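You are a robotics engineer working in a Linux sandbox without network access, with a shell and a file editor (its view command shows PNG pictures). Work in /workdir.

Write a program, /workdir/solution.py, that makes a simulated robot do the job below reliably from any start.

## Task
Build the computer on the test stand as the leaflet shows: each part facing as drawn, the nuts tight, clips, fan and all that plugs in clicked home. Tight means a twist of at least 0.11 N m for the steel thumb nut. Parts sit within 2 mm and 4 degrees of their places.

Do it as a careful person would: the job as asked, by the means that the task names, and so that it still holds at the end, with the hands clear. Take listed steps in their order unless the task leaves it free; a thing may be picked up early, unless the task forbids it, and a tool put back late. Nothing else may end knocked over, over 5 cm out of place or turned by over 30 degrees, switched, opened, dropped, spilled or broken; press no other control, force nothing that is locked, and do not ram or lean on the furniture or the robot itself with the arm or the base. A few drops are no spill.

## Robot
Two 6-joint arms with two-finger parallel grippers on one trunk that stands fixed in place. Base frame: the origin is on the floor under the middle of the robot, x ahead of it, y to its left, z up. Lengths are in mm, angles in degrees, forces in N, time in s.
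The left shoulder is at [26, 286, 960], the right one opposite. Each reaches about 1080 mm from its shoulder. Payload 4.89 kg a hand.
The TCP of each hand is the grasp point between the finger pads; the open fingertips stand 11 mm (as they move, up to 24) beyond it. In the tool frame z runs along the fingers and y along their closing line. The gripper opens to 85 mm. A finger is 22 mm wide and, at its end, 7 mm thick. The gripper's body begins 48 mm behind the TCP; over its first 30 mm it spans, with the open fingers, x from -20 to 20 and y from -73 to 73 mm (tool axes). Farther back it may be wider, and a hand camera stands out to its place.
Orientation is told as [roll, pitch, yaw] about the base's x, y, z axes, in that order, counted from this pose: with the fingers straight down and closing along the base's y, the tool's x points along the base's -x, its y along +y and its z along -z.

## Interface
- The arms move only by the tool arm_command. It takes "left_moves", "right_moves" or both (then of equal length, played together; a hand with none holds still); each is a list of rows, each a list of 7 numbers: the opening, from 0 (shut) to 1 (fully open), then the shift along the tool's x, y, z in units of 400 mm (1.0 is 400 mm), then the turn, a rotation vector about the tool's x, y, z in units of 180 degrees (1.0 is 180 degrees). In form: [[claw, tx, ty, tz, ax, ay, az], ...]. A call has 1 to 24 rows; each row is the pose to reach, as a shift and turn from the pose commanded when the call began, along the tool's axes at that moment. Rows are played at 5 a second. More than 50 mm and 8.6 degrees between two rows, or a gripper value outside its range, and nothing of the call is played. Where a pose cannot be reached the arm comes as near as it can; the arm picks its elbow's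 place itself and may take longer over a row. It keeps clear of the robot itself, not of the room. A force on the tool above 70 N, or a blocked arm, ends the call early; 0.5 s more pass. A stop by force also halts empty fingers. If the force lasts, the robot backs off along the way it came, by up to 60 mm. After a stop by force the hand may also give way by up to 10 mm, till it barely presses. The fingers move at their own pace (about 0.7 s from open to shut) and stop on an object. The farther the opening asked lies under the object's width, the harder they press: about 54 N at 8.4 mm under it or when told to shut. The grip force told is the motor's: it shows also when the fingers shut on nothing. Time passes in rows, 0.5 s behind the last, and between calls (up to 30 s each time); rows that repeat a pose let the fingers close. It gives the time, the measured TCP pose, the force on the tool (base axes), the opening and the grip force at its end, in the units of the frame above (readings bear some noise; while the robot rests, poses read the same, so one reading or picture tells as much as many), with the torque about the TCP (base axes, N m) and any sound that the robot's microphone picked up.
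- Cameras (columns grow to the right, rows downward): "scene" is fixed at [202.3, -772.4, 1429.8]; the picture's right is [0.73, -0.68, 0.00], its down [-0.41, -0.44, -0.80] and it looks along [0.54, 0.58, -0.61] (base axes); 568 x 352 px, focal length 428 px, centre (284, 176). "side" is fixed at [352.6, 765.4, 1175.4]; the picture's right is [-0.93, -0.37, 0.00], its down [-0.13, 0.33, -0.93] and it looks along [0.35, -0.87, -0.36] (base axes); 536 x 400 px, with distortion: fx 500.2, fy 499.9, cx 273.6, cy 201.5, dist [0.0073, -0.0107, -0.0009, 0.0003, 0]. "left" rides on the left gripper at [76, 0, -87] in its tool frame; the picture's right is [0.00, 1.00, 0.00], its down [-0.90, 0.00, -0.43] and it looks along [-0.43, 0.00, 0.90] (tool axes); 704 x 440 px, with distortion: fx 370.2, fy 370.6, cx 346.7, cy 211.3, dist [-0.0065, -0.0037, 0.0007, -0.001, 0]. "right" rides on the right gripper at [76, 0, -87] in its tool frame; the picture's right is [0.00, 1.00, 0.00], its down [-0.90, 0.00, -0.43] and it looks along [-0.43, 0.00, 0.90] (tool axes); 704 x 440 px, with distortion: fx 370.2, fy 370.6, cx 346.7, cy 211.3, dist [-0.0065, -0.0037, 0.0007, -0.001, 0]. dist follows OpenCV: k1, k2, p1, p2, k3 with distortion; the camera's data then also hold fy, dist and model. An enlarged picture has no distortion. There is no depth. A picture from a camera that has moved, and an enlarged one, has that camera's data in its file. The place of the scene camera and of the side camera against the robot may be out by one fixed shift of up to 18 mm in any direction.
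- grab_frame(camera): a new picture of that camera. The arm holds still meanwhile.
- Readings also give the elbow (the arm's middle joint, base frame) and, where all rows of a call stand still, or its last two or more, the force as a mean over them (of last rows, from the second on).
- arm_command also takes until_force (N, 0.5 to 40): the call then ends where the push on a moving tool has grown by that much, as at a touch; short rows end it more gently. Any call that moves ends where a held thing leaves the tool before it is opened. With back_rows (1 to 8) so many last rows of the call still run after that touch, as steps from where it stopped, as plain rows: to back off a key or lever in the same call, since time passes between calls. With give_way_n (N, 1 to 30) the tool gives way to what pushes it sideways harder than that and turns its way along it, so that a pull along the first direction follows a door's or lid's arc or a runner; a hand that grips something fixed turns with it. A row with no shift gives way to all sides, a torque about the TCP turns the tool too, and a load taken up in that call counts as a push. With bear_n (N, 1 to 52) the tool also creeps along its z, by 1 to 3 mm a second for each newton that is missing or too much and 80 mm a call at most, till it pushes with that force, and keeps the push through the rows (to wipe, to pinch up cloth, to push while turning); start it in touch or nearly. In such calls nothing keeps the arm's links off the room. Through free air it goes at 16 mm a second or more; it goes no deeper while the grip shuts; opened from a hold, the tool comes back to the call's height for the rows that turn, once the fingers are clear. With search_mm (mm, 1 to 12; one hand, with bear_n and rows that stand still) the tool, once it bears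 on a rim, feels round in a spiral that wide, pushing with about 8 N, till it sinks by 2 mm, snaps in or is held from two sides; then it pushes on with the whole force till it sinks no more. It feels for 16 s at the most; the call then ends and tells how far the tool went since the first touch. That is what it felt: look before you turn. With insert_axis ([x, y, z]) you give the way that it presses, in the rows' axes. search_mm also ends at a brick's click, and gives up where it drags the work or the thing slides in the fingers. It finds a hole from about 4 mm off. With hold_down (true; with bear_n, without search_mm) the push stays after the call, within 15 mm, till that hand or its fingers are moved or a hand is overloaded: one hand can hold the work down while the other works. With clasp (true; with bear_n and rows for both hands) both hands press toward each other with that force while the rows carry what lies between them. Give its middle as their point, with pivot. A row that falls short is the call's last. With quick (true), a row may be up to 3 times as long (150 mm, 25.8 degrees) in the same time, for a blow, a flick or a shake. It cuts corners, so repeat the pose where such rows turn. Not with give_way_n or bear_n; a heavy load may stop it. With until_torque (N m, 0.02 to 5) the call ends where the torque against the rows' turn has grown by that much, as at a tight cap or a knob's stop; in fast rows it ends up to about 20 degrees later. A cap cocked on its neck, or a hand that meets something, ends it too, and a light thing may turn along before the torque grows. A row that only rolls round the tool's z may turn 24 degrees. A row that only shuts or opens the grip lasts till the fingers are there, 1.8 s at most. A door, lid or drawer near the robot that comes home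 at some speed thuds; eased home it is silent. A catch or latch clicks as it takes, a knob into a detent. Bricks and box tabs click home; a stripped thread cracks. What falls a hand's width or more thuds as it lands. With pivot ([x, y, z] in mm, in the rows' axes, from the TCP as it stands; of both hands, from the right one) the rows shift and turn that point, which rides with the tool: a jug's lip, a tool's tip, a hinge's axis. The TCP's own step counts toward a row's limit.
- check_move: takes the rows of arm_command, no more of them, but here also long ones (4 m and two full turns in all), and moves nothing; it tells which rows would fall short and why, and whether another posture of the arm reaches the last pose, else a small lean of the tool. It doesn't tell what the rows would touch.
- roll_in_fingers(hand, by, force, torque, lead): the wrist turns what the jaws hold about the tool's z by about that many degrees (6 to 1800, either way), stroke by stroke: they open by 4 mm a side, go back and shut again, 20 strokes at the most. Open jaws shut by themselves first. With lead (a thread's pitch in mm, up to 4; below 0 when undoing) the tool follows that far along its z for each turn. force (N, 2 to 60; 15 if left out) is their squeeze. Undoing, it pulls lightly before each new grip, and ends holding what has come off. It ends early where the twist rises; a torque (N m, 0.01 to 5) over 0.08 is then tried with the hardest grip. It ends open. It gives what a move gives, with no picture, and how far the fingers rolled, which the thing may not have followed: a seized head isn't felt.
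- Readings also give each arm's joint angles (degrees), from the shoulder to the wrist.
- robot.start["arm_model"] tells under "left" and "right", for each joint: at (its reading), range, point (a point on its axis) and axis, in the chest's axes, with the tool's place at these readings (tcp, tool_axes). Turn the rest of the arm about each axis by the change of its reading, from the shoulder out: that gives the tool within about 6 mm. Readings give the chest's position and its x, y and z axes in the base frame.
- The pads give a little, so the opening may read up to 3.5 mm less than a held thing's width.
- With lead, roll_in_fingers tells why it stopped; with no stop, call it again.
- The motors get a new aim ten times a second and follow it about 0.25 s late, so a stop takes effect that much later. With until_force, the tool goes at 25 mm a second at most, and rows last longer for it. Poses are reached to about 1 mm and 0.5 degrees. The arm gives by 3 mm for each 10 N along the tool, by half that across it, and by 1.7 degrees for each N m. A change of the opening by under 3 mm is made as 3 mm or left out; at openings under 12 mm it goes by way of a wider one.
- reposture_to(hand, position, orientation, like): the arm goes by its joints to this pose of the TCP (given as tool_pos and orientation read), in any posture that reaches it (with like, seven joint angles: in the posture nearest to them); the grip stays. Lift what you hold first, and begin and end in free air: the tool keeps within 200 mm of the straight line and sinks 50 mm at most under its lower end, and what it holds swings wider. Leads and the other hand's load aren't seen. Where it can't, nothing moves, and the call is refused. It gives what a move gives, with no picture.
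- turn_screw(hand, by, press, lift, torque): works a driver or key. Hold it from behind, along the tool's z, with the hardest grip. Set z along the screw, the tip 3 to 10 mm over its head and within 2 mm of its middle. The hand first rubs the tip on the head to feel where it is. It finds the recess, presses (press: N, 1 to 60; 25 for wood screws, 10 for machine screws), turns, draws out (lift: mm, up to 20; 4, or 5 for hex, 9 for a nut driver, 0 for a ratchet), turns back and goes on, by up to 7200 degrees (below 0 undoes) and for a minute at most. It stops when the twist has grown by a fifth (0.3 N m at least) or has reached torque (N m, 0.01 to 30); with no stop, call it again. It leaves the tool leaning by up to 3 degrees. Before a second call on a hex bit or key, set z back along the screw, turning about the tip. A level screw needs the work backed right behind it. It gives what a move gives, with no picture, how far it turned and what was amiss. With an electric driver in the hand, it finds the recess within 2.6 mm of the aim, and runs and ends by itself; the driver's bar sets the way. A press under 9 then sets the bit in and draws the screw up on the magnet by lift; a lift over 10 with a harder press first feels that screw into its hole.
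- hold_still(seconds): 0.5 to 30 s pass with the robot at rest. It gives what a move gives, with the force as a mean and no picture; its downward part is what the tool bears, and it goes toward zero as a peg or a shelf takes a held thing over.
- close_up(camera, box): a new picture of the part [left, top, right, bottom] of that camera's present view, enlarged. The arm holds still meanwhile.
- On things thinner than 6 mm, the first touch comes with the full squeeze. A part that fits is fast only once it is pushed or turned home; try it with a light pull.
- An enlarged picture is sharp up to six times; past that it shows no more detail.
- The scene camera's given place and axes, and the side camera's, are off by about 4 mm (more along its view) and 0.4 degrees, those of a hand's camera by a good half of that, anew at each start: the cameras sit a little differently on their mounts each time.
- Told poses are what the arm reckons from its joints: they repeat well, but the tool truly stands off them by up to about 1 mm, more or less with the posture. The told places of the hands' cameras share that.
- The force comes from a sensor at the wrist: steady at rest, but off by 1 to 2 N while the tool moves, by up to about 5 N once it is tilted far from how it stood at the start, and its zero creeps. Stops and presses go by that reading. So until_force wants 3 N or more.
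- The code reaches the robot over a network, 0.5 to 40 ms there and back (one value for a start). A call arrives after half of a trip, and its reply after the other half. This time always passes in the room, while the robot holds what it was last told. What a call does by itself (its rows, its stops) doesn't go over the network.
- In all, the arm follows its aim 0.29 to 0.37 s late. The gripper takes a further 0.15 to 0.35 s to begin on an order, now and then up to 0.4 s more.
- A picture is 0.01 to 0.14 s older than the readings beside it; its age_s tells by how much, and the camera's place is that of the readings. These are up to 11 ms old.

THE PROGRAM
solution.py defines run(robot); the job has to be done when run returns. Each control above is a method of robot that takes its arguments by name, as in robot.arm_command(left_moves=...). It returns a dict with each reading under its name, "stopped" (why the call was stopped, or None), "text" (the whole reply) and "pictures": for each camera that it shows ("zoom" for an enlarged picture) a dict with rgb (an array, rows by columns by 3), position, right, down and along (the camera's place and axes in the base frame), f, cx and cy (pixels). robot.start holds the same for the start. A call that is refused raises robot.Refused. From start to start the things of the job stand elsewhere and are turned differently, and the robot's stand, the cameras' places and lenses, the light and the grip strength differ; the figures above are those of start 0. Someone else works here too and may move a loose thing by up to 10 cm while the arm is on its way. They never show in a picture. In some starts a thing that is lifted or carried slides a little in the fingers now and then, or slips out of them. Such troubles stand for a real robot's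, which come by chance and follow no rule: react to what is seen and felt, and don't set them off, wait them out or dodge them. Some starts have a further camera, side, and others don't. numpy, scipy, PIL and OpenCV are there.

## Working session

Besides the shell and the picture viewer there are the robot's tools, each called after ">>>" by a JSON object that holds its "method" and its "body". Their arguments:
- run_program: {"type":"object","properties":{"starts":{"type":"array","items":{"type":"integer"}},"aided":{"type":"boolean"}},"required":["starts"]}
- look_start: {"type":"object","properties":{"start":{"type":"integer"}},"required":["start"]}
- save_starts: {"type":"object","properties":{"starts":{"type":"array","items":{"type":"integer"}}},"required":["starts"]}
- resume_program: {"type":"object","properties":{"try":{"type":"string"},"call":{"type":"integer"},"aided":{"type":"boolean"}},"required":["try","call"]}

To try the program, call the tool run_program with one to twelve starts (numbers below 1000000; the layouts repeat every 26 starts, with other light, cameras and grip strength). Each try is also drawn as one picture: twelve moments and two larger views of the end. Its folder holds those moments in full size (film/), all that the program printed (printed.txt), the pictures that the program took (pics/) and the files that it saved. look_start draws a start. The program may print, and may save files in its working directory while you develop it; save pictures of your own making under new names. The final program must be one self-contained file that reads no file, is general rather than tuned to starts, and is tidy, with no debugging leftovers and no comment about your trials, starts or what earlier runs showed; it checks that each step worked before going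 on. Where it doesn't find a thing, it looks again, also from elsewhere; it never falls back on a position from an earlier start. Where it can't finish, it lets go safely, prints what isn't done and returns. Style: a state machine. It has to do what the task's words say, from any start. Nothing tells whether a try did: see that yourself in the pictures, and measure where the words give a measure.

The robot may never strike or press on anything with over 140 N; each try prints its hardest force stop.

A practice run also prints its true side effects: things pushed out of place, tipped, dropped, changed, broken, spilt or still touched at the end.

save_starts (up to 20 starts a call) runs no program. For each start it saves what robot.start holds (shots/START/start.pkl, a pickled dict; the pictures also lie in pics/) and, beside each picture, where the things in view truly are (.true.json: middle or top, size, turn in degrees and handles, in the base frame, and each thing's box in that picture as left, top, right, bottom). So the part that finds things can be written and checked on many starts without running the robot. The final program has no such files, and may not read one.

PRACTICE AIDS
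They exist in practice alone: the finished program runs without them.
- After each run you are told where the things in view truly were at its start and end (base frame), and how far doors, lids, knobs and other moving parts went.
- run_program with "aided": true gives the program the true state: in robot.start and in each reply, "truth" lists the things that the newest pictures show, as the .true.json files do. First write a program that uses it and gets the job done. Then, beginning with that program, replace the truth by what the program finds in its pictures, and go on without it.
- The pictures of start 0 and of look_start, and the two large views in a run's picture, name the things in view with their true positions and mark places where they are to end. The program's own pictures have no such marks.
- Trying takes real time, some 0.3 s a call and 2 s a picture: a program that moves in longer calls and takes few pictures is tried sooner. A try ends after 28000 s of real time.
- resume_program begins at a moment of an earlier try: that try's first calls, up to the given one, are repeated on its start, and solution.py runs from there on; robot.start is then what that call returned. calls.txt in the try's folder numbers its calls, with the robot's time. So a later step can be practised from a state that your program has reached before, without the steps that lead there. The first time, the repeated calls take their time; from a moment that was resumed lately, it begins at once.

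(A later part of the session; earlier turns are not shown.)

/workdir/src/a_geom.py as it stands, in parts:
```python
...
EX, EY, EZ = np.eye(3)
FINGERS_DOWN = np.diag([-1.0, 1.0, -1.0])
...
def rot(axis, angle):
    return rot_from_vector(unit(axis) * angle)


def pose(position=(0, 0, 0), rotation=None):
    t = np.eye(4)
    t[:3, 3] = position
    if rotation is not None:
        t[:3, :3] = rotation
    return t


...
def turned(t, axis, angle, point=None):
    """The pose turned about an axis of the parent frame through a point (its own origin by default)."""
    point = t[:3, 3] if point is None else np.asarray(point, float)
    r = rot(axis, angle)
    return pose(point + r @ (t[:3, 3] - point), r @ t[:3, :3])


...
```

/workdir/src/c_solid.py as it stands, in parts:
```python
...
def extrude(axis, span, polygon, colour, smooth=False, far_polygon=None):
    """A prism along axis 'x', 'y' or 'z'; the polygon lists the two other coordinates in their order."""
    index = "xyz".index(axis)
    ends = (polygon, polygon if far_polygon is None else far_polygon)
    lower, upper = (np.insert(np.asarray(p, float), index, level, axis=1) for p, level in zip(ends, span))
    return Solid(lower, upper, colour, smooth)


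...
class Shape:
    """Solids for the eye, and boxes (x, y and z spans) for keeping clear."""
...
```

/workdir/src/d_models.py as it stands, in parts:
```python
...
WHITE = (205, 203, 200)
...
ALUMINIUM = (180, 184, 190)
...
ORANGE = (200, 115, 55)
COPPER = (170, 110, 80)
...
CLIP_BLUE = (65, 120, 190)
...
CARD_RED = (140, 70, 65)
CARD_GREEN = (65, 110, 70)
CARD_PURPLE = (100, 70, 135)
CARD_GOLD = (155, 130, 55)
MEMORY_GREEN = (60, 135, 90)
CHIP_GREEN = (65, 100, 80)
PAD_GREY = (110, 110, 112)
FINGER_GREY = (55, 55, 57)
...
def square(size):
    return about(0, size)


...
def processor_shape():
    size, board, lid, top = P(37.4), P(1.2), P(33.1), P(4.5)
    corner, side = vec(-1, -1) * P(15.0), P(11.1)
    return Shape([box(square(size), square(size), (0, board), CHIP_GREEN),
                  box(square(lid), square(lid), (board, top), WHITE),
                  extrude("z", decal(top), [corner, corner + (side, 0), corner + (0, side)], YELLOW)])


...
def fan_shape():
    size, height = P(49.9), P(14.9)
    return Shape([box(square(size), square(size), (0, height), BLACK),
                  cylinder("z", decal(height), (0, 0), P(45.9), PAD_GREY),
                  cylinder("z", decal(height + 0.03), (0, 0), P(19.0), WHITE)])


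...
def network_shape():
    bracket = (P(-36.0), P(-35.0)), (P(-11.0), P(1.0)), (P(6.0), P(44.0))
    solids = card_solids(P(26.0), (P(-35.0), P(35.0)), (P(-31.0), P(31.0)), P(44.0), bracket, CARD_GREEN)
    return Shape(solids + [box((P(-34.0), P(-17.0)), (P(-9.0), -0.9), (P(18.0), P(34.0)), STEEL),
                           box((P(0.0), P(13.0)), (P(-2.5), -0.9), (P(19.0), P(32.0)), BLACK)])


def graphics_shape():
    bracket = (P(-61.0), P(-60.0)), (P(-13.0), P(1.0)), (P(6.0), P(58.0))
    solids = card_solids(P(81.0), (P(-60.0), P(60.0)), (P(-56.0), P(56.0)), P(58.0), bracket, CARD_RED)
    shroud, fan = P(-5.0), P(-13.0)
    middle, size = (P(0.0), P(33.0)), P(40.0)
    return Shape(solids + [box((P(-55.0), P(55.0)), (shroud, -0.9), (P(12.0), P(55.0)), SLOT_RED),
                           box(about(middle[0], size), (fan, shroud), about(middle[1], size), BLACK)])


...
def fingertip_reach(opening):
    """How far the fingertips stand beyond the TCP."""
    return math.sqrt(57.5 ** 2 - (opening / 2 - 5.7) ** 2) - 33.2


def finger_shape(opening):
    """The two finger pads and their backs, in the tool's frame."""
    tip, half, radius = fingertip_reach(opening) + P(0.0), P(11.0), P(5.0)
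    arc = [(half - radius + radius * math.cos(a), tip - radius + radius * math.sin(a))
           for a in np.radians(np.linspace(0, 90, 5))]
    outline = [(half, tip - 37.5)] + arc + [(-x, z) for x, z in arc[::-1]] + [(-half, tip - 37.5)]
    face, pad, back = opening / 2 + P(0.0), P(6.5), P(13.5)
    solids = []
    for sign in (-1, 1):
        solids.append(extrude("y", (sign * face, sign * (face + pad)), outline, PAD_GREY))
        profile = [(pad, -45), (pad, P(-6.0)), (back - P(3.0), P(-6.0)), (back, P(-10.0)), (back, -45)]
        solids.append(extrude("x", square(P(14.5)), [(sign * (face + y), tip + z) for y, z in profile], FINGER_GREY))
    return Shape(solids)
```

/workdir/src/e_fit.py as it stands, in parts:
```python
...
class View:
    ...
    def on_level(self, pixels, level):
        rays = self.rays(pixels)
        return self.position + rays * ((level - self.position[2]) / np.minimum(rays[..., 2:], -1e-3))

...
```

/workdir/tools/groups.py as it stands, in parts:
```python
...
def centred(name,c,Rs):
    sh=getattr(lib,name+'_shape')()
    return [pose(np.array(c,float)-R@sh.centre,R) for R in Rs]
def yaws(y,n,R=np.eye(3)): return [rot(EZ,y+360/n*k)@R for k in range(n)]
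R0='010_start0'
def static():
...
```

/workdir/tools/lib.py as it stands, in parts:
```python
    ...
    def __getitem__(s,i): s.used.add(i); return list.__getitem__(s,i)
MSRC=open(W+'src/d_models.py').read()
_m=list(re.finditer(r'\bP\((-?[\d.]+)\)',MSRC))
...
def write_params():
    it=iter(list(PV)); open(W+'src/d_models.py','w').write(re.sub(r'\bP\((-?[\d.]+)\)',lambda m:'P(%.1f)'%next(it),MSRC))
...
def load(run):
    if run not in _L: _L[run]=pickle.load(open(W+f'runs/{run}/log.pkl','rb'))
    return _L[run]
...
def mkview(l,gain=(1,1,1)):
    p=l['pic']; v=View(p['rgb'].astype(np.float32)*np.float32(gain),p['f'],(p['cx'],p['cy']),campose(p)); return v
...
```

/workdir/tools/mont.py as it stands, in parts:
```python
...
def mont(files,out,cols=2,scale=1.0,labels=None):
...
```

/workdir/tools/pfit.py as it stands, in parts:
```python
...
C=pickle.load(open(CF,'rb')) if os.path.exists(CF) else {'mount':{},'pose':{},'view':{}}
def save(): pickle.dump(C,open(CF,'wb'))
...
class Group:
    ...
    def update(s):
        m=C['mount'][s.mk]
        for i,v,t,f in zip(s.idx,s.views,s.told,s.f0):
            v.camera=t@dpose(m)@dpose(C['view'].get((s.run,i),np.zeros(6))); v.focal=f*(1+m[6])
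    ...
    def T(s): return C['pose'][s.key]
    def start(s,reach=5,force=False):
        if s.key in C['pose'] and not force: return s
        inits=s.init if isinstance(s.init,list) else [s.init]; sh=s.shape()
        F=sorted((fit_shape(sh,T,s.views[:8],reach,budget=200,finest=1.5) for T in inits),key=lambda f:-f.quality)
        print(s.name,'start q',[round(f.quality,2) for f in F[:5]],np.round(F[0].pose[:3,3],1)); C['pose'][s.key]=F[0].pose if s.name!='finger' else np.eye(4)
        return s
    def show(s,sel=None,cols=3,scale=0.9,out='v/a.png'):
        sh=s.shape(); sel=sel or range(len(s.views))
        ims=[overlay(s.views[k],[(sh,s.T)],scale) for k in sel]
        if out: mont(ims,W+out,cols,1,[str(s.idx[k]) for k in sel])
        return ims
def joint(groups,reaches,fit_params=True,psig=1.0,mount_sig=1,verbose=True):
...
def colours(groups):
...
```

View /workdir/v/a.png

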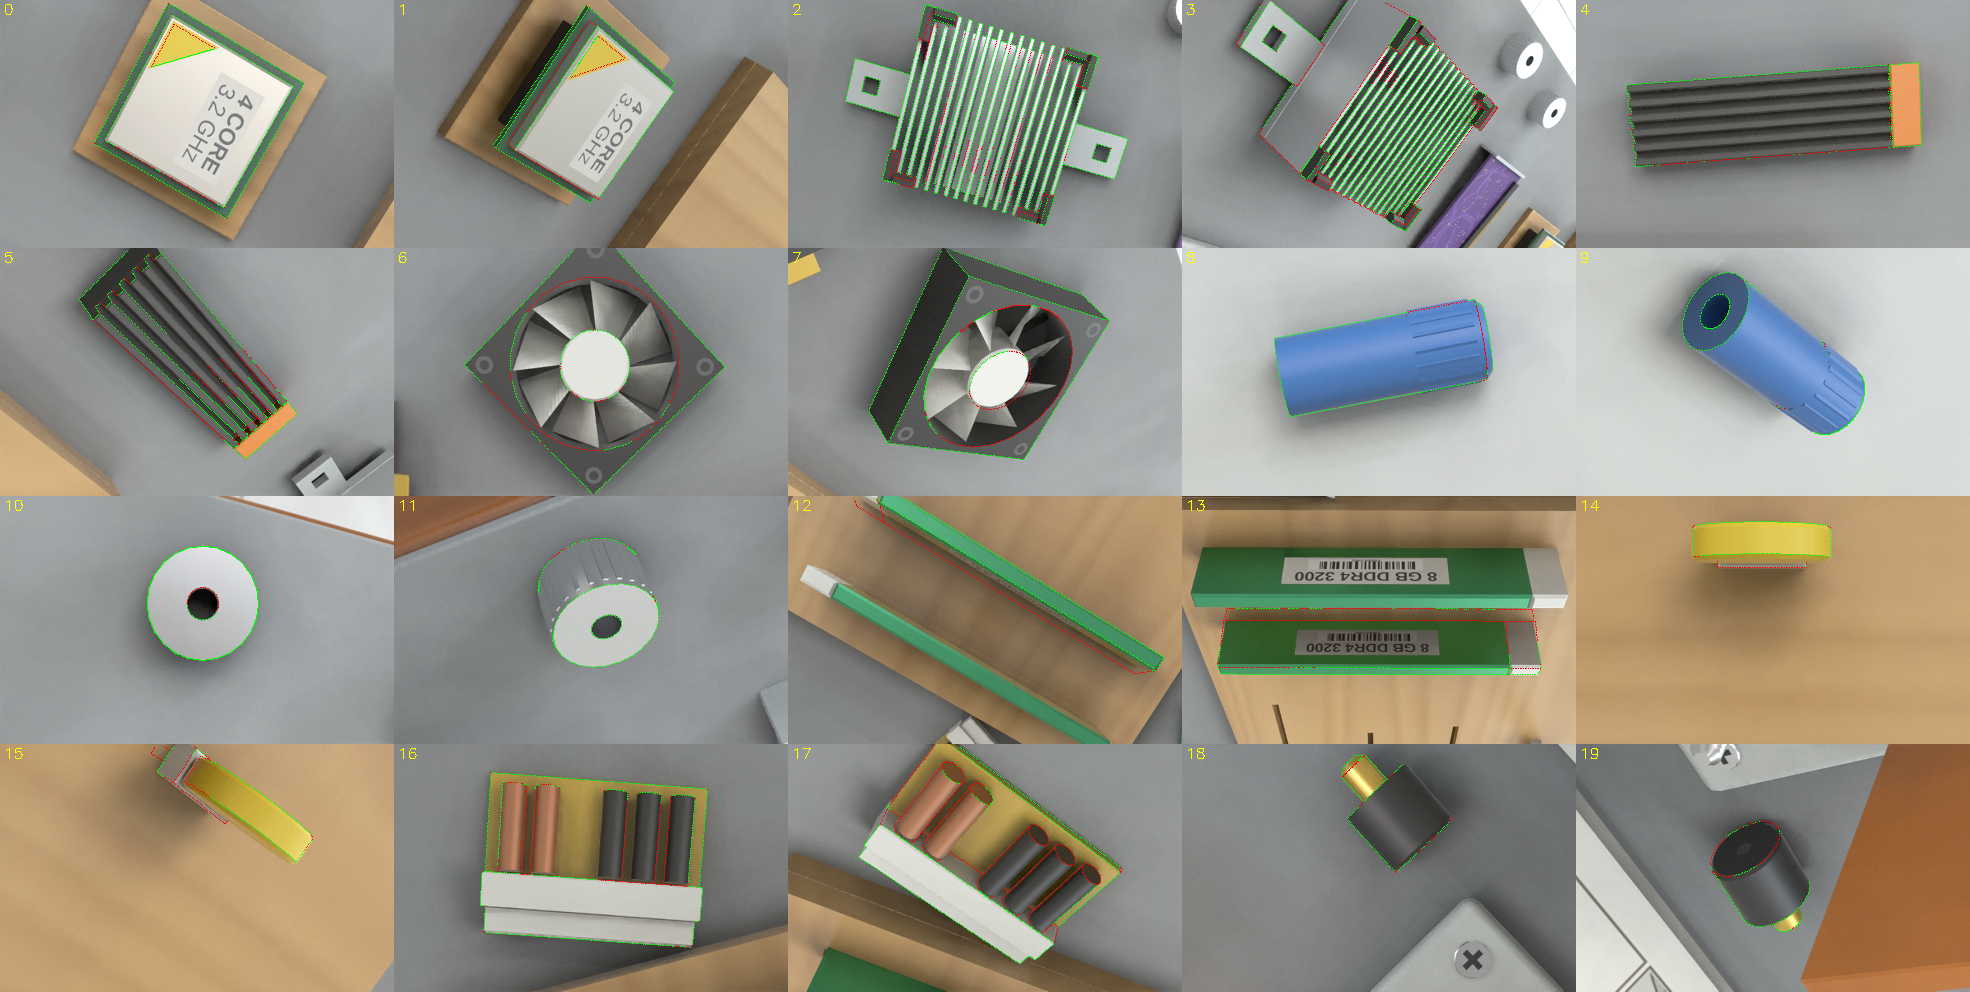

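```bash
cd /workdir; python - <<'E'
import re
s=open('src/d_models.py').read()
s=re.sub(r'length, thickness, plug, top, end = .*','length, thickness, plug, top, end = P(133.0), P(6.4), P(6.0), P(32.0), P(-54.0)',s)
s=s.replace('P(14.9), P(11.1)','P(15.4), P(12.5)').replace('P(15.0), P(11.1)','P(15.4), P(12.5)')
for k,v in dict(CHIP_GREEN=(52,80,64),CLIP_BLUE=(61,105,175),MEMORY_GREEN=(48,122,78),CARD_GOLD=(140,115,48),COPPER=(160,100,68),ORANGE=(205,118,56),ALUMINIUM=(175,180,184)).items():
    s=re.sub(r'\n%s = \(.*\)'%k,'\n%s = %s'%(k,v),s)
s=s.replace('P(45.9), PAD_GREY','P(45.9), (85, 85, 82)')
open('src/d_models.py','w').write(s)
E
cat >> tools/groups.py <<'E'
def held():
    G={}
    flat=[FINGERS_DOWN@R for R in yaws(0,2,rot(EX,90))]; up=[FINGERS_DOWN@R for R in yaws(0,2)]; up90=[FINGERS_DOWN@R for R in yaws(90,2)]
    def add(name,run,i0,Rs,zs,xs=(0,)):
        o=load(run)[i0]['opening']; h='right' if load(run)[i0]['hand']=='left' else 'left'; tip=lib.fingertip_reach(o[h])
        G[name]=Group(name,run,range(i0,i0+8),sum([centred(name,(x,0,tip+z),Rs) for z in zs for x in xs],[]),h)
        G['f'+name]=Group('finger',run,range(i0,i0+8),np.eye(4),h)
    add('network','011_start2',0,flat,(-4,0)); add('power','011_start2',8,[FINGERS_DOWN@R for R in yaws(0,2,rot(EY,-96))],(-4,0))
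    add('graphics','011_start2',16,flat,(-4,0)); add('cooler','011_start2',24,up[:1],(0,5,10)); add('processor','011_start2',32,up+up90,(-3,))
    add('stick','011_start2',40,up,(0,3)); add('diagnostic','011_start8',0,flat,(-4,0)); add('memory','011_start8',8,up90,(0,4))
    add('cell','011_start8',16,up,(0,-3),(-3,3)); add('fan','011_start8',24,up[:1],(0,3))
    return G
E
cat > /tmp/f1.py <<'E'
import sys; sys.path.insert(0,'/workdir/tools')
from groups import *
G=held()
F=[g for g in G.values() if g.name=='finger']
for g in F: C['pose'][g.key]=np.eye(4)
joint(F,[6,4,3,2],fit_params=False,verbose=False)
joint(F,[2,1.5,1,1,0.6,0.4],psig=1.0)
colours(F[:2])
gs=[g for g in G.values() if g.name!='finger']
for g in gs: g.update(); g.start(5)
mont(sum([g.show([1,2],scale=0.56,out=None) for g in gs[:8]],[])+F[0].show([0,1,2],scale=0.56,out=None)+F[-2].show([1],scale=0.56,out=None),W+'v/a.png',5); save(); write_params()
E
python /tmp/f1.py
```

```text
mount ('011_start2', 'left') [ 0.37 -0.9   3.38  0.4   0.16 -0.14] -0.0
mount ('011_start8', 'left') [-0.31  1.67 -1.51  0.24  0.03  0.15] -0.0
view rms [0.094 0.133 0.303 0.026 0.022 0.014]
finger q [7.100e-01 3.851e+03] [-0.  0.  0.] [0. 0. 0.]
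finger q [7.500e-01 4.057e+03] [-0.  0. -0.] [-0.  0. -0.]
finger q [6.500e-01 3.463e+03] [-0.  0.  0.] [-0. -0.  0.]
finger q [5.900e-01 3.438e+03] [-0.  0. -0.] [-0. -0.  0.]
finger q [7.700e-01 4.718e+03] [-0. -0.  0.] [0. 0. 0.]
finger q [7.000e-01 4.033e+03] [-0. -0. -0.] [-0.  0.  0.]
finger q [7.100e-01 3.922e+03] [0. 0. 0.] [-0. -0. -0.]
finger q [6.400e-01 3.061e+03] [-0.  0. -0.] [-0. -0.  0.]
finger q [8.500e-01 4.294e+03] [ 0.  0. -0.] [-0. -0.  0.]
finger q [6.900e-01 4.148e+03] [-0.  0.  0.] [-0.  0. -0.]
 L227 0>0.67 11>11.03 5>4.76
 L231 0>0.98 6.5>5.10 13.5>12.01
 L235 -6>-6.61 3>1.95 -6>-6.59 -10>-11.69
 L236 14.5>13.97
('finger', 'FINGER_GREY') side [35 36 39]
('finger', 'PAD_GREY') side [75 78 84]
network start q [0.49, 0.49, 0.15, 0.12] [  1.8 -21.9  17.1]
power start q [0.67, 0.67, 0.18, 0.17] [-17.4  -0.1  14.9]
graphics start q [0.37, 0.35, 0.17, 0.14] [  0.4 -29.1   9.1]
cooler start q [0.5, 0.31, 0.2] [ 0.5  0.  33.1]
processor start q [0.65, 0.62, 0.61, 0.61] [-0.2  0.  19.3]
stick start q [0.78, 0.77, 0.35, 0.25] [-0.  -0.1 25.9]
diagnostic start q [0.59, 0.59, 0.15, 0.15] [  0.2 -19.9  17.1]
memory start q [0.67, 0.66, 0.44, 0.44] [-0.3 -0.  40.5]
cell start q [0.79, 0.79, 0.79, 0.79, 0.43] [-4.2 -0.1 37.3]
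fan start q [0.9, 0.15] [ 0.1  0.  23.1]
```

View /workdir/v/a.png

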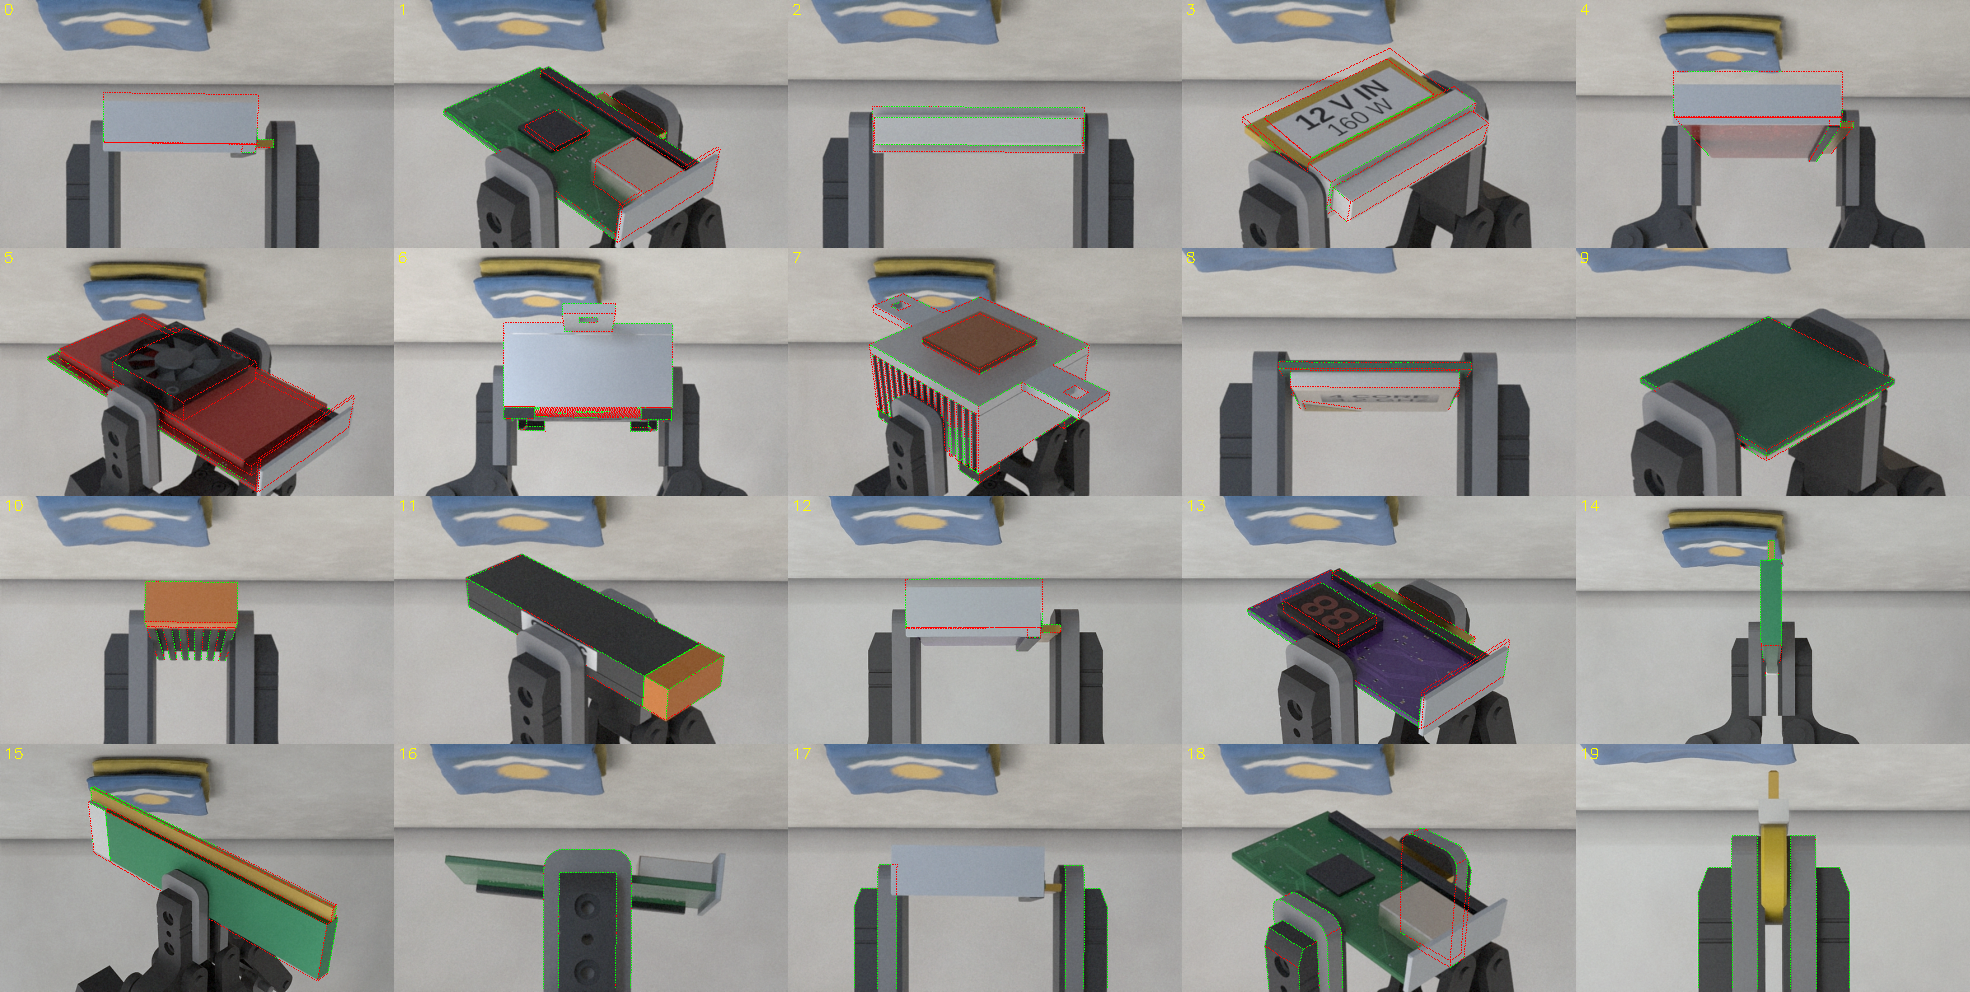

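```bash
cd /workdir; python - <<'E'
import re
s=open('src/d_models.py').read()
s=s.replace('(P(-11.0), P(1.0))','(P(-9.0), P(3.0))').replace('(P(-13.0), P(1.0))','(P(-11.0), P(3.0))').replace('shroud, fan = P(-5.0), P(-13.0)','shroud, fan = P(-5.0), P(-12.0)')
s=s.replace('(P(-34.0), P(-17.0)), (P(-9.0), -0.9)','(P(-33.0), P(-17.0)), (P(-8.5), -0.9)').replace('P(81.0), (P(-60.0)','P(80.0), (P(-60.0)')
a=s.index('def finger_shape')
s=s[:a]+'''def finger_shape(opening):
    """The two finger pads and their backs, in the tool's frame."""
    tip, half, radius = fingertip_reach(opening) + P(0.6), 11, 4.8
    arc = [(half - radius + radius * math.cos(a), tip - radius + radius * math.sin(a))
           for a in np.radians(np.linspace(0, 90, 5))]
    outline = [(half, tip - 37.5)] + arc + [(-x, z) for x, z in arc[::-1]] + [(-half, tip - 37.5)]
    rubber = [(x * 0.96, z - 0.4) for x, z in outline]
    profile = [(6.1, -45), (6.1, -6.6), (11, -6.6), (13, -11.7), (13, -45)]
    solids = []
    for sign in (-1, 1):
        face = opening / 2
        solids += [extrude("y", (sign * face, sign * (face + 1)), rubber, FINGER_GREY),
                   extrude("y", (sign * (face + 1), sign * (face + 6.1)), outline, PAD_GREY),
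                   extrude("x", square(14), [(sign * (face + y), tip + z) for y, z in profile], FINGER_GREY)]
    return Shape(solids)
'''
open('src/d_models.py','w').write(s)
E
cat > /tmp/f1.py <<'E'
import sys; sys.path.insert(0,'/workdir/tools')
from groups import *
G=held(); S=static(); del S['memory']
S['diag']=Group('diagnostic',R0,range(76,83),centred('diagnostic',(0,0,0),yaws(0,1)))
p=load(R0)[76]['pic']; v=mkview(load(R0)[76]); c=v.on_level(np.array([[v.width/2,v.height/2]]),744)[0]
S['diag'].init=sum([centred('diagnostic',c+d,yaws(0,24,rot(EX,90))) for d in ([0,0,0],)],[]); S['diag'].start(8)
for g in G.values():
    if g.name=='processor': g.start(3,True)
gs=list(G.values())+list(S.values())+[Group('stand',R0,range(22),None)]
joint(gs,[2.5,2,2,1.5,1,1,0.6,0.4],psig=1.0)
colours([G['network'],G['graphics'],G['diagnostic'],S['diag'],G['memory']])
mont(sum([G[n].show(k,scale=0.7,out=None) for n,k in(('network',[0,2]),('graphics',[0,1,2]),('diagnostic',[2]),('power',[0,2]),('cell',[0]),('processor',[1]))],[])+S['diag'].show([0,1],scale=0.7,out=None),W+'v/a.png',4); save(); write_params()
E
python /tmp/f1.py | grep -v '^finger q'
```

```text
diagnostic start q [0.23, 0.2, 0.19, 0.19, 0.17] [697.8 -28.1 747.5]
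processor start q [0.69, 0.66, 0.66, 0.66] [-0.2 -0.  19.3]
mount ('010_start0', 'right') [-0.46  1.    2.09 -0.27 -0.09 -0.12] -0.0
mount ('011_start0', 'right') [-1.14  4.49 -1.32  0.48 -0.01  0.28] -0.0
mount ('011_start2', 'left') [ 0.35 -1.54  3.3   0.23  0.16 -0.14] -0.0
mount ('011_start8', 'left') [-0.32  0.85 -1.65  0.03  0.03  0.14] 0.0
view rms [0.107 0.153 0.289 0.034 0.03  0.026]
network q [5.600e-01 6.151e+03] [  1.81 -21.58  16.92] [-8.944e+01 -5.800e+00  1.000e-02]
power q [5.800e-01 3.362e+03] [-17.2   -0.04  14.97] [-0.2  78.2  -0.13]
graphics q [4.700e-01 4.347e+03] [  0.25 -28.55   8.68] [-9.005e+01  1.000e-02 -2.600e-01]
cooler q [5.100e-01 1.611e+03] [ 0.52 -0.   34.01] [-1.7998e+02 -3.0000e-02 -1.7977e+02]
processor q [5.500e-01 3.492e+03] [-2.00e-01 -1.00e-02  1.92e+01] [-1.7995e+02 -9.0000e-02 -8.9990e+01]
stick q [7.300e-01 1.954e+03] [ 1.000e-02 -6.000e-02  2.579e+01] [-1.7952e+02 -2.0000e-02  3.0000e-02]
diagnostic q [6.700e-01 5.724e+03] [  0.4  -19.57  16.96] [-90.15  -3.84   0.14]
memory q [6.800e-01 5.145e+03] [-0.25 -0.06 40.27] [-1.7984e+02  9.0000e-02 -8.9970e+01]
cell q [7.100e-01 2.087e+03] [-4.220e+00  1.000e-02  3.706e+01] [-1.7959e+02  3.0000e-02 -1.7979e+02]
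fan q [8.900e-01 3.232e+03] [1.100e-01 1.000e-02 2.307e+01] [-179.89    0.28  179.88]
processor q [8.20e-01 6.06e+03] [699.    20.29 752.62] [-0.12  0.13  0.58]
cooler q [7.900e-01 3.723e+03] [ 685.1  -167.22  738.9 ] [5.000e-02 3.000e-02 8.929e+01]
stick q [8.800e-01 3.846e+03] [ 692.37 -297.5   739.  ] [ 1.000e-02  2.000e-02 -8.574e+01]
fan q [7.400e-01 7.618e+03] [ 676.2  -453.54  739.07] [4.000e-02 2.000e-02 2.966e+01]
clip q [8.500e-01 2.023e+03] [ 810.28 -158.61  751.8 ] [  88.33   88.72 -170.89]
nut q [9.300e-01 1.464e+03] [ 626.83 -104.3   739.13] [-0.09  0.08 -7.76]
cell q [6.800e-01 2.337e+03] [ 798.94 -352.34  747.41] [ 7.600e-01  1.000e-02 -9.004e+01]
power q [5.900e-01 2.289e+03] [ 929.5  -519.19  746.62] [ 178.55  -84.21 -107.54]
beeper q [7.000e-01 1.353e+03] [970.42  33.31 745.63] [-101.11   81.14  167.04]
diagnostic q [2.100e-01 6.058e+03] [700.49 -29.14 745.54] [89.53  3.94  2.05]
stand q [7.7000e-01 1.2484e+04] [ 864.66 -119.69  739.52] [-8.000e-02  1.000e-02 -9.006e+01]
 L104 16.2>16.21 10>10.05 16.1>16.16
 L108 4.6>4.60
 L112 37.4>37.52 1.2>1.32 33.1>33.16 4.5>4.61
 L113 15.4>15.07 12.5>11.28
 L120 79.9>80.17 22.1>22.10 -31.8>-31.90 6.6>6.94 9.6>9.70
 L121 2.2>2.18
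 L130 58>58.17 30>29.72 2.1>3.00 5.7>6.72 30.9>32.10 1.3>1.33
 L131 2.1>3.03 5.1>6.09
 L135 54>54.15 16.2>16.18
 L136 5.9>5.97 5.9>5.93
 L137 50.8>50.97 57.8>58.00 10.5>10.49
 L138 35.1>36.14 1.4>1.50 1.6>1.55
 L143 33.9>34.03 21.7>21.62 32.9>32.97 12.9>12.97 13>13.07
 L146 11>10.99
 L147 5.8>5.82
 L151 49.9>50.11 14.9>15.02
 L153 45.9>46.12
 L154 19>21.57
 L158 133>133.45 6.4>6.35 6>5.97 32>30.86 -54>-53.98
 L159 1.9>1.73
 L165 6.1>6.18 14.1>14.09 38>37.97 -2.6>-3.12 -1>-1.14
 L166 6.5>6.68 50.1>50.12
 L167 10.9>10.59 52>52.23
 L168 52.2>52.09
 L169 44>44.35 17>17.71 35>34.11
 L170 -19.8>-19.90 -12>-12.02 4.1>4.04 11.9>11.93 19.9>19.94
 L171 14>13.77 35>34.95 2.3>1.99 5.8>5.90
 L177 6>5.64
 L178 2>2.09
 L179 1.8>2.00
 L180 6>6.35 9.5>9.19
 L185 -36>-36.76 -35>-35.10 -9>-9.15 3>3.06 6>6.09 44>43.64
 L186 26>25.99 -35>-35.23 35>35.17 -31>-31.18 31>31.14 44>43.30
 L187 -33>-35.22 -17>-14.94 -8.5>-8.15 18>17.42 34>33.34
 L188 0>0.04 13>14.05 -2.5>-2.49 19>19.67 32>33.23
 L192 -61>-61.71 -60>-60.11 -11>-9.23 3>3.05 6>6.06 58>57.50
 L193 80>80.41 -60>-60.16 60>60.00 -56>-56.16 56>56.09 58>57.27
 L194 -5>-5.05 -12>-12.02
 L195 0>2.35 33>30.60 40>41.97
 L196 -55>-55.18 55>56.02 12>6.35 55>53.19
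 L201 -36>-36.69 -35>-35.07 -9>-9.10 3>3.06 6>6.17 40>39.57
 L202 40>40.12 -35>-35.11 35>35.15 -31>-31.11 31>31.10 40>39.37
 L203 3>0.01 27>26.08 -5>-5.03 18>17.61 33>35.28
 L207 5.9>5.67 10.4>10.31
 L208 10>10.04 2>1.95
 L209 14>14.11 6.1>6.15
 L210 4.4>4.40 19.8>19.71 20.7>20.76
 L214 6.1>6.13
 L215 2.7>2.72
 L216 5>4.99
 L217 17.4>17.38 12.5>12.54
 L227 0.6>0.60
('network', 'BLACK') up [60 60 61] side [33 36 41]
('network', 'CARD_GREEN') up [ 85 100  89] side [37 68 49]
('network', 'STEEL') side [112 114 115]
('network', 'ALUMINIUM') up [130 130 133] side [127 136 148]
('network', 'GOLD') up [126 103  70] side [105  83  45]
('graphics', 'BLACK') up [73 71 72] side [35 34 37]
('graphics', 'CARD_RED') up [126 105 104] side [80 41 43]
('graphics', 'ALUMINIUM') up [134 134 136] side [124 134 146]
('graphics', 'SLOT_RED') side [93 41 43]
('graphics', 'GOLD') up [69 58 43] side [129 106  51]
('diagnostic', 'BLACK') up [118 122 123] side [56 59 60]
('diagnostic', 'CARD_PURPLE') up [ 91  74 114] side [ 81  66 100]
('diagnostic', 'ALUMINIUM') up [153 159 161] side [124 132 134]
('diagnostic', 'GOLD') up [123 124 123] side [106 109 105]
('memory', 'MEMORY_GREEN') up [ 83 101  89] side [ 37 103  68]
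('memory', 'GOLD') side [135 111  50]
('memory', 'WHITE') up [126 127 124] side [155 158 157]
```

View /workdir/v/a.png

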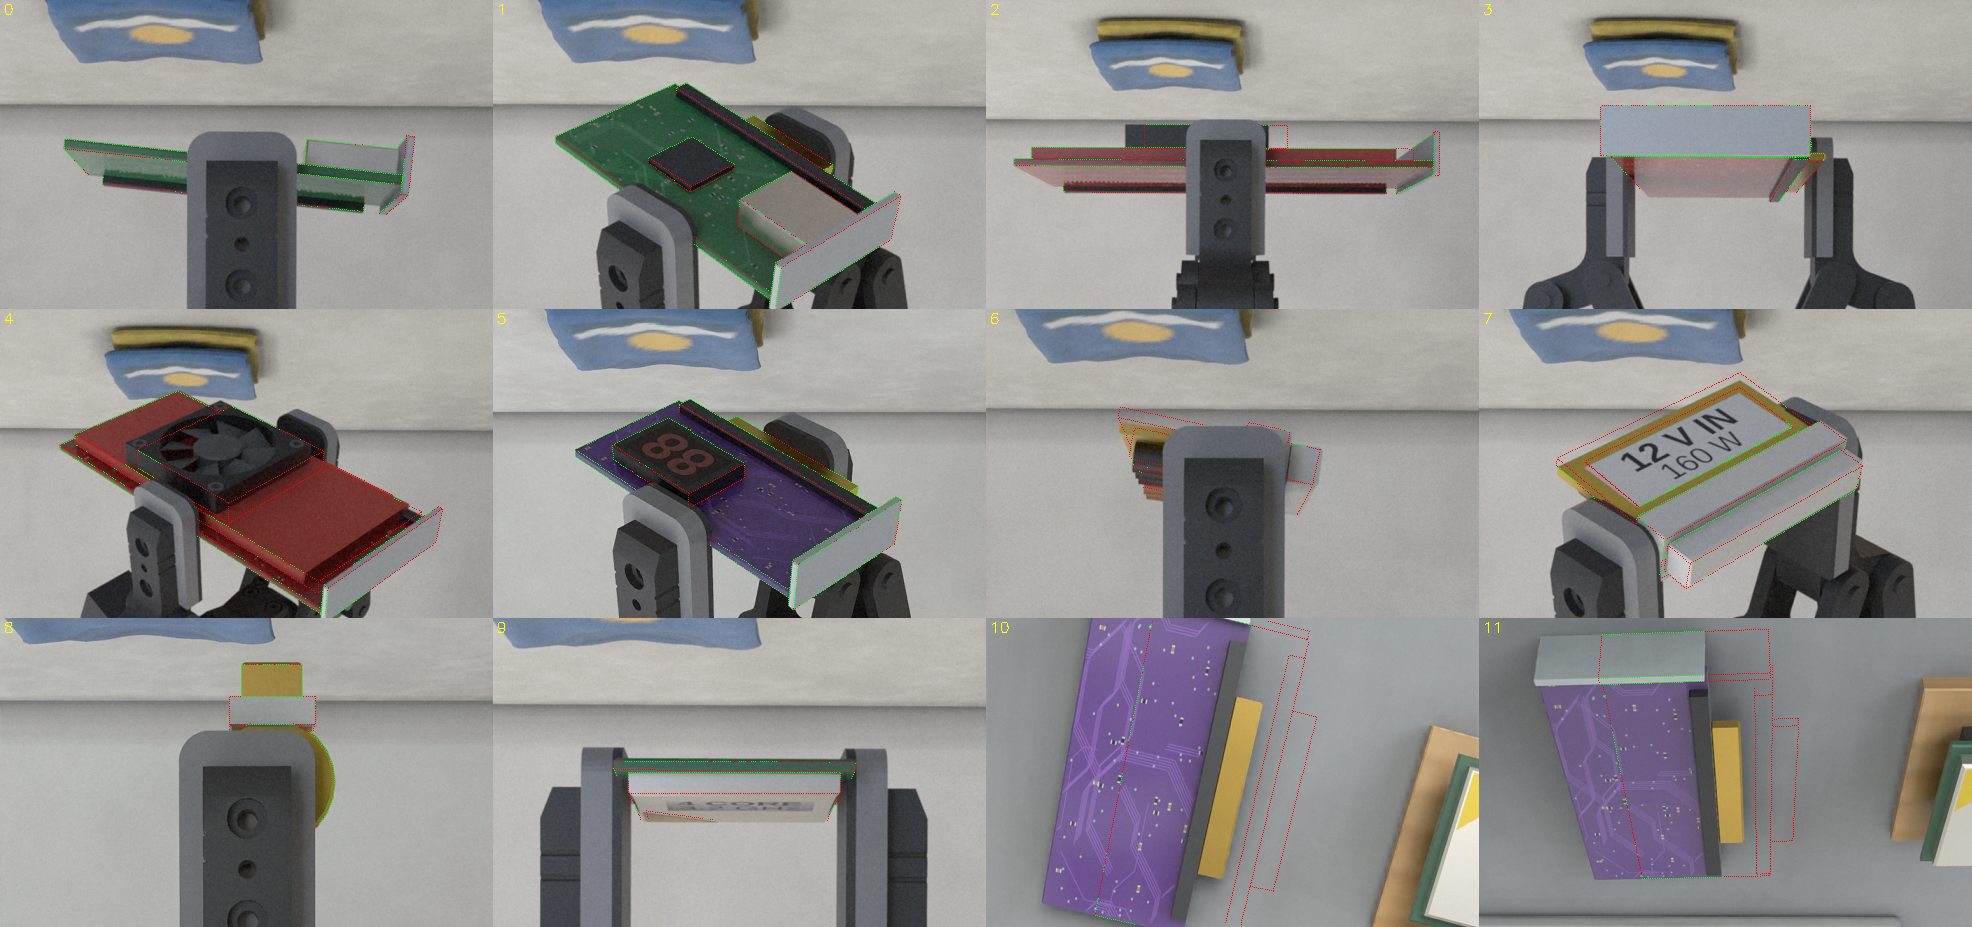

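```bash
cd /workdir; python - <<'E'
import re
s=open('src/d_models.py').read()
s=s.replace('P(21.6), WHITE','19, WHITE').replace('(P(2.3), P(30.6))','(P(8.0), P(31.0))').replace('(P(2.4), P(30.6))','(P(8.0), P(31.0))').replace('(P(6.3), P(53.2))','(P(10.0), P(53.2))').replace('(P(6.4), P(53.2))','(P(10.0), P(53.2))')
for k,v in dict(CARD_GREEN=(55,100,65),CARD_RED=(135,65,62),CARD_PURPLE=(95,68,128)).items():
    s=re.sub(r'\n%s = \(.*\)'%k,'\n%s = %s'%(k,v),s)
open('src/d_models.py','w').write(s)
E
cat > /tmp/f1.py <<'E'
import sys; sys.path.insert(0,'/workdir/tools')
from groups import *
G=held(); S=static()
d=Group('diagnostic',R0,range(76,83),None); T=d.T; d.init=[T@pose([0,0,z]) for z in(8,12,16)]; d.start(4,True)
p=G['power']; T=p.T; p.init=[turned(T,EY,a,[0,0,15]) for a in(6,)]; C['pose'][p.key]=p.init[0]
gs=[G[n] for n in('graphics','power','diagnostic','network','fgraphics','fpower','fnetwork','fdiagnostic')]+[d,S['power']]
joint(gs,[1,0.6],fit_params=False,verbose=False)
joint(gs,[1.5,1.5,1,1,0.6,0.4],psig=0.7)
colours([d])
mont(sum([G[n].show(k,scale=0.7,out=None) for n,k in(('graphics',[0,2,7]),('power',[0,2,5]))],[])+d.show([0,1],scale=0.7,out=None),W+'v/a.png',4); save(); write_params()
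E
python /tmp/f1.py | grep -v '^finger q'
```

```text
diagnostic start q [0.82, 0.82, 0.81] [700.9 -41.9 745.8]
mount ('010_start0', 'right') [-0.3   1.32  1.5  -0.2  -0.12 -0.12] -0.0
mount ('011_start2', 'left') [ 0.34 -1.42  3.1   0.22  0.17 -0.14] -0.0
mount ('011_start8', 'left') [-0.15  1.24 -2.73  0.03  0.02  0.13] -0.0
view rms [0.108 0.146 0.31  0.037 0.026 0.029]
graphics q [5.200e-01 4.336e+03] [  0.24 -28.57   8.55] [-9.007e+01  1.000e-02 -2.600e-01]
power q [5.800e-01 3.356e+03] [-17.21  -0.03  14.85] [-0.2  78.19 -0.14]
diagnostic q [6.7e-01 5.7e+03] [  0.35 -19.67  16.82] [-90.14  -3.82   0.15]
network q [5.700e-01 6.127e+03] [  1.81 -21.65  16.79] [-8.942e+01 -5.810e+00  1.000e-02]
diagnostic q [7.600e-01 5.824e+03] [700.84 -41.84 745.86] [90.2   3.9   2.16]
power q [6.000e-01 2.255e+03] [ 929.37 -519.28  746.85] [ 178.61  -84.25 -107.63]
 L165 6.2>6.19 14.1>14.10 38>38.02 -3.1>-3.12 -1.1>-1.15
 L166 6.7>6.69 50.1>50.18
 L167 10.6>10.60 52.2>52.29
 L168 52.1>52.16
 L169 44.4>44.37 17.7>17.72 34.1>34.13
 L170 -19.9>-19.93 -12>-12.04 4>4.04 11.9>11.93 19.9>19.97
 L171 13.8>13.77 35>35.00 2>1.97 5.9>5.91
 L177 5.6>5.69
 L178 2.1>2.06
 L179 2>1.95
 L180 6.3>6.34 9.2>9.35
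 L185 -36.8>-36.78 -35.1>-35.12 -9.1>-9.15 3.1>3.06 6.1>6.19 43.6>43.72
 L186 26>26.02 -35.2>-35.25 35.2>35.22 -31.2>-31.18 31.1>31.16 43.3>43.42
 L187 -35.2>-35.25 -14.9>-14.94 -8.1>-8.16 17.4>17.49 33.3>33.43
 L188 0>0.32 14>13.81 -2.5>-2.73 19.7>19.95 33.2>33.12
 L192 -61.7>-61.75 -60.1>-60.14 -9.2>-9.23 3.1>3.04 6.1>6.07 57.5>57.55
 L193 80.4>80.47 -60.2>-60.20 60>60.08 -56.2>-56.19 56.1>56.15 57.3>57.30
 L194 -5>-5.10 -12>-12.03
 L195 8>8.00 31>30.61 42>42.00
 L196 -55.2>-55.19 56>56.08 10>7.24 53.2>53.20
 L201 -36.7>-36.74 -35.1>-35.11 -9.1>-9.10 3.1>3.11 6.2>6.22 39.6>39.60
 L202 40.1>40.31 -35.1>-35.17 35.2>35.32 -31.1>-31.16 31.1>31.19 39.4>39.61
 L203 0>0.06 26.1>26.19 -5>-5.04 17.6>17.71 35.3>35.46
 L227 0.6>0.48
('diagnostic', 'BLACK') up [56 57 59] side [32 30 31]
('diagnostic', 'CARD_PURPLE') up [ 91  71 124] side [38 34 49]
('diagnostic', 'ALUMINIUM') up [170 179 182] side [114 122 124]
('diagnostic', 'GOLD') up [168 135  56] side [111  91  43]
```

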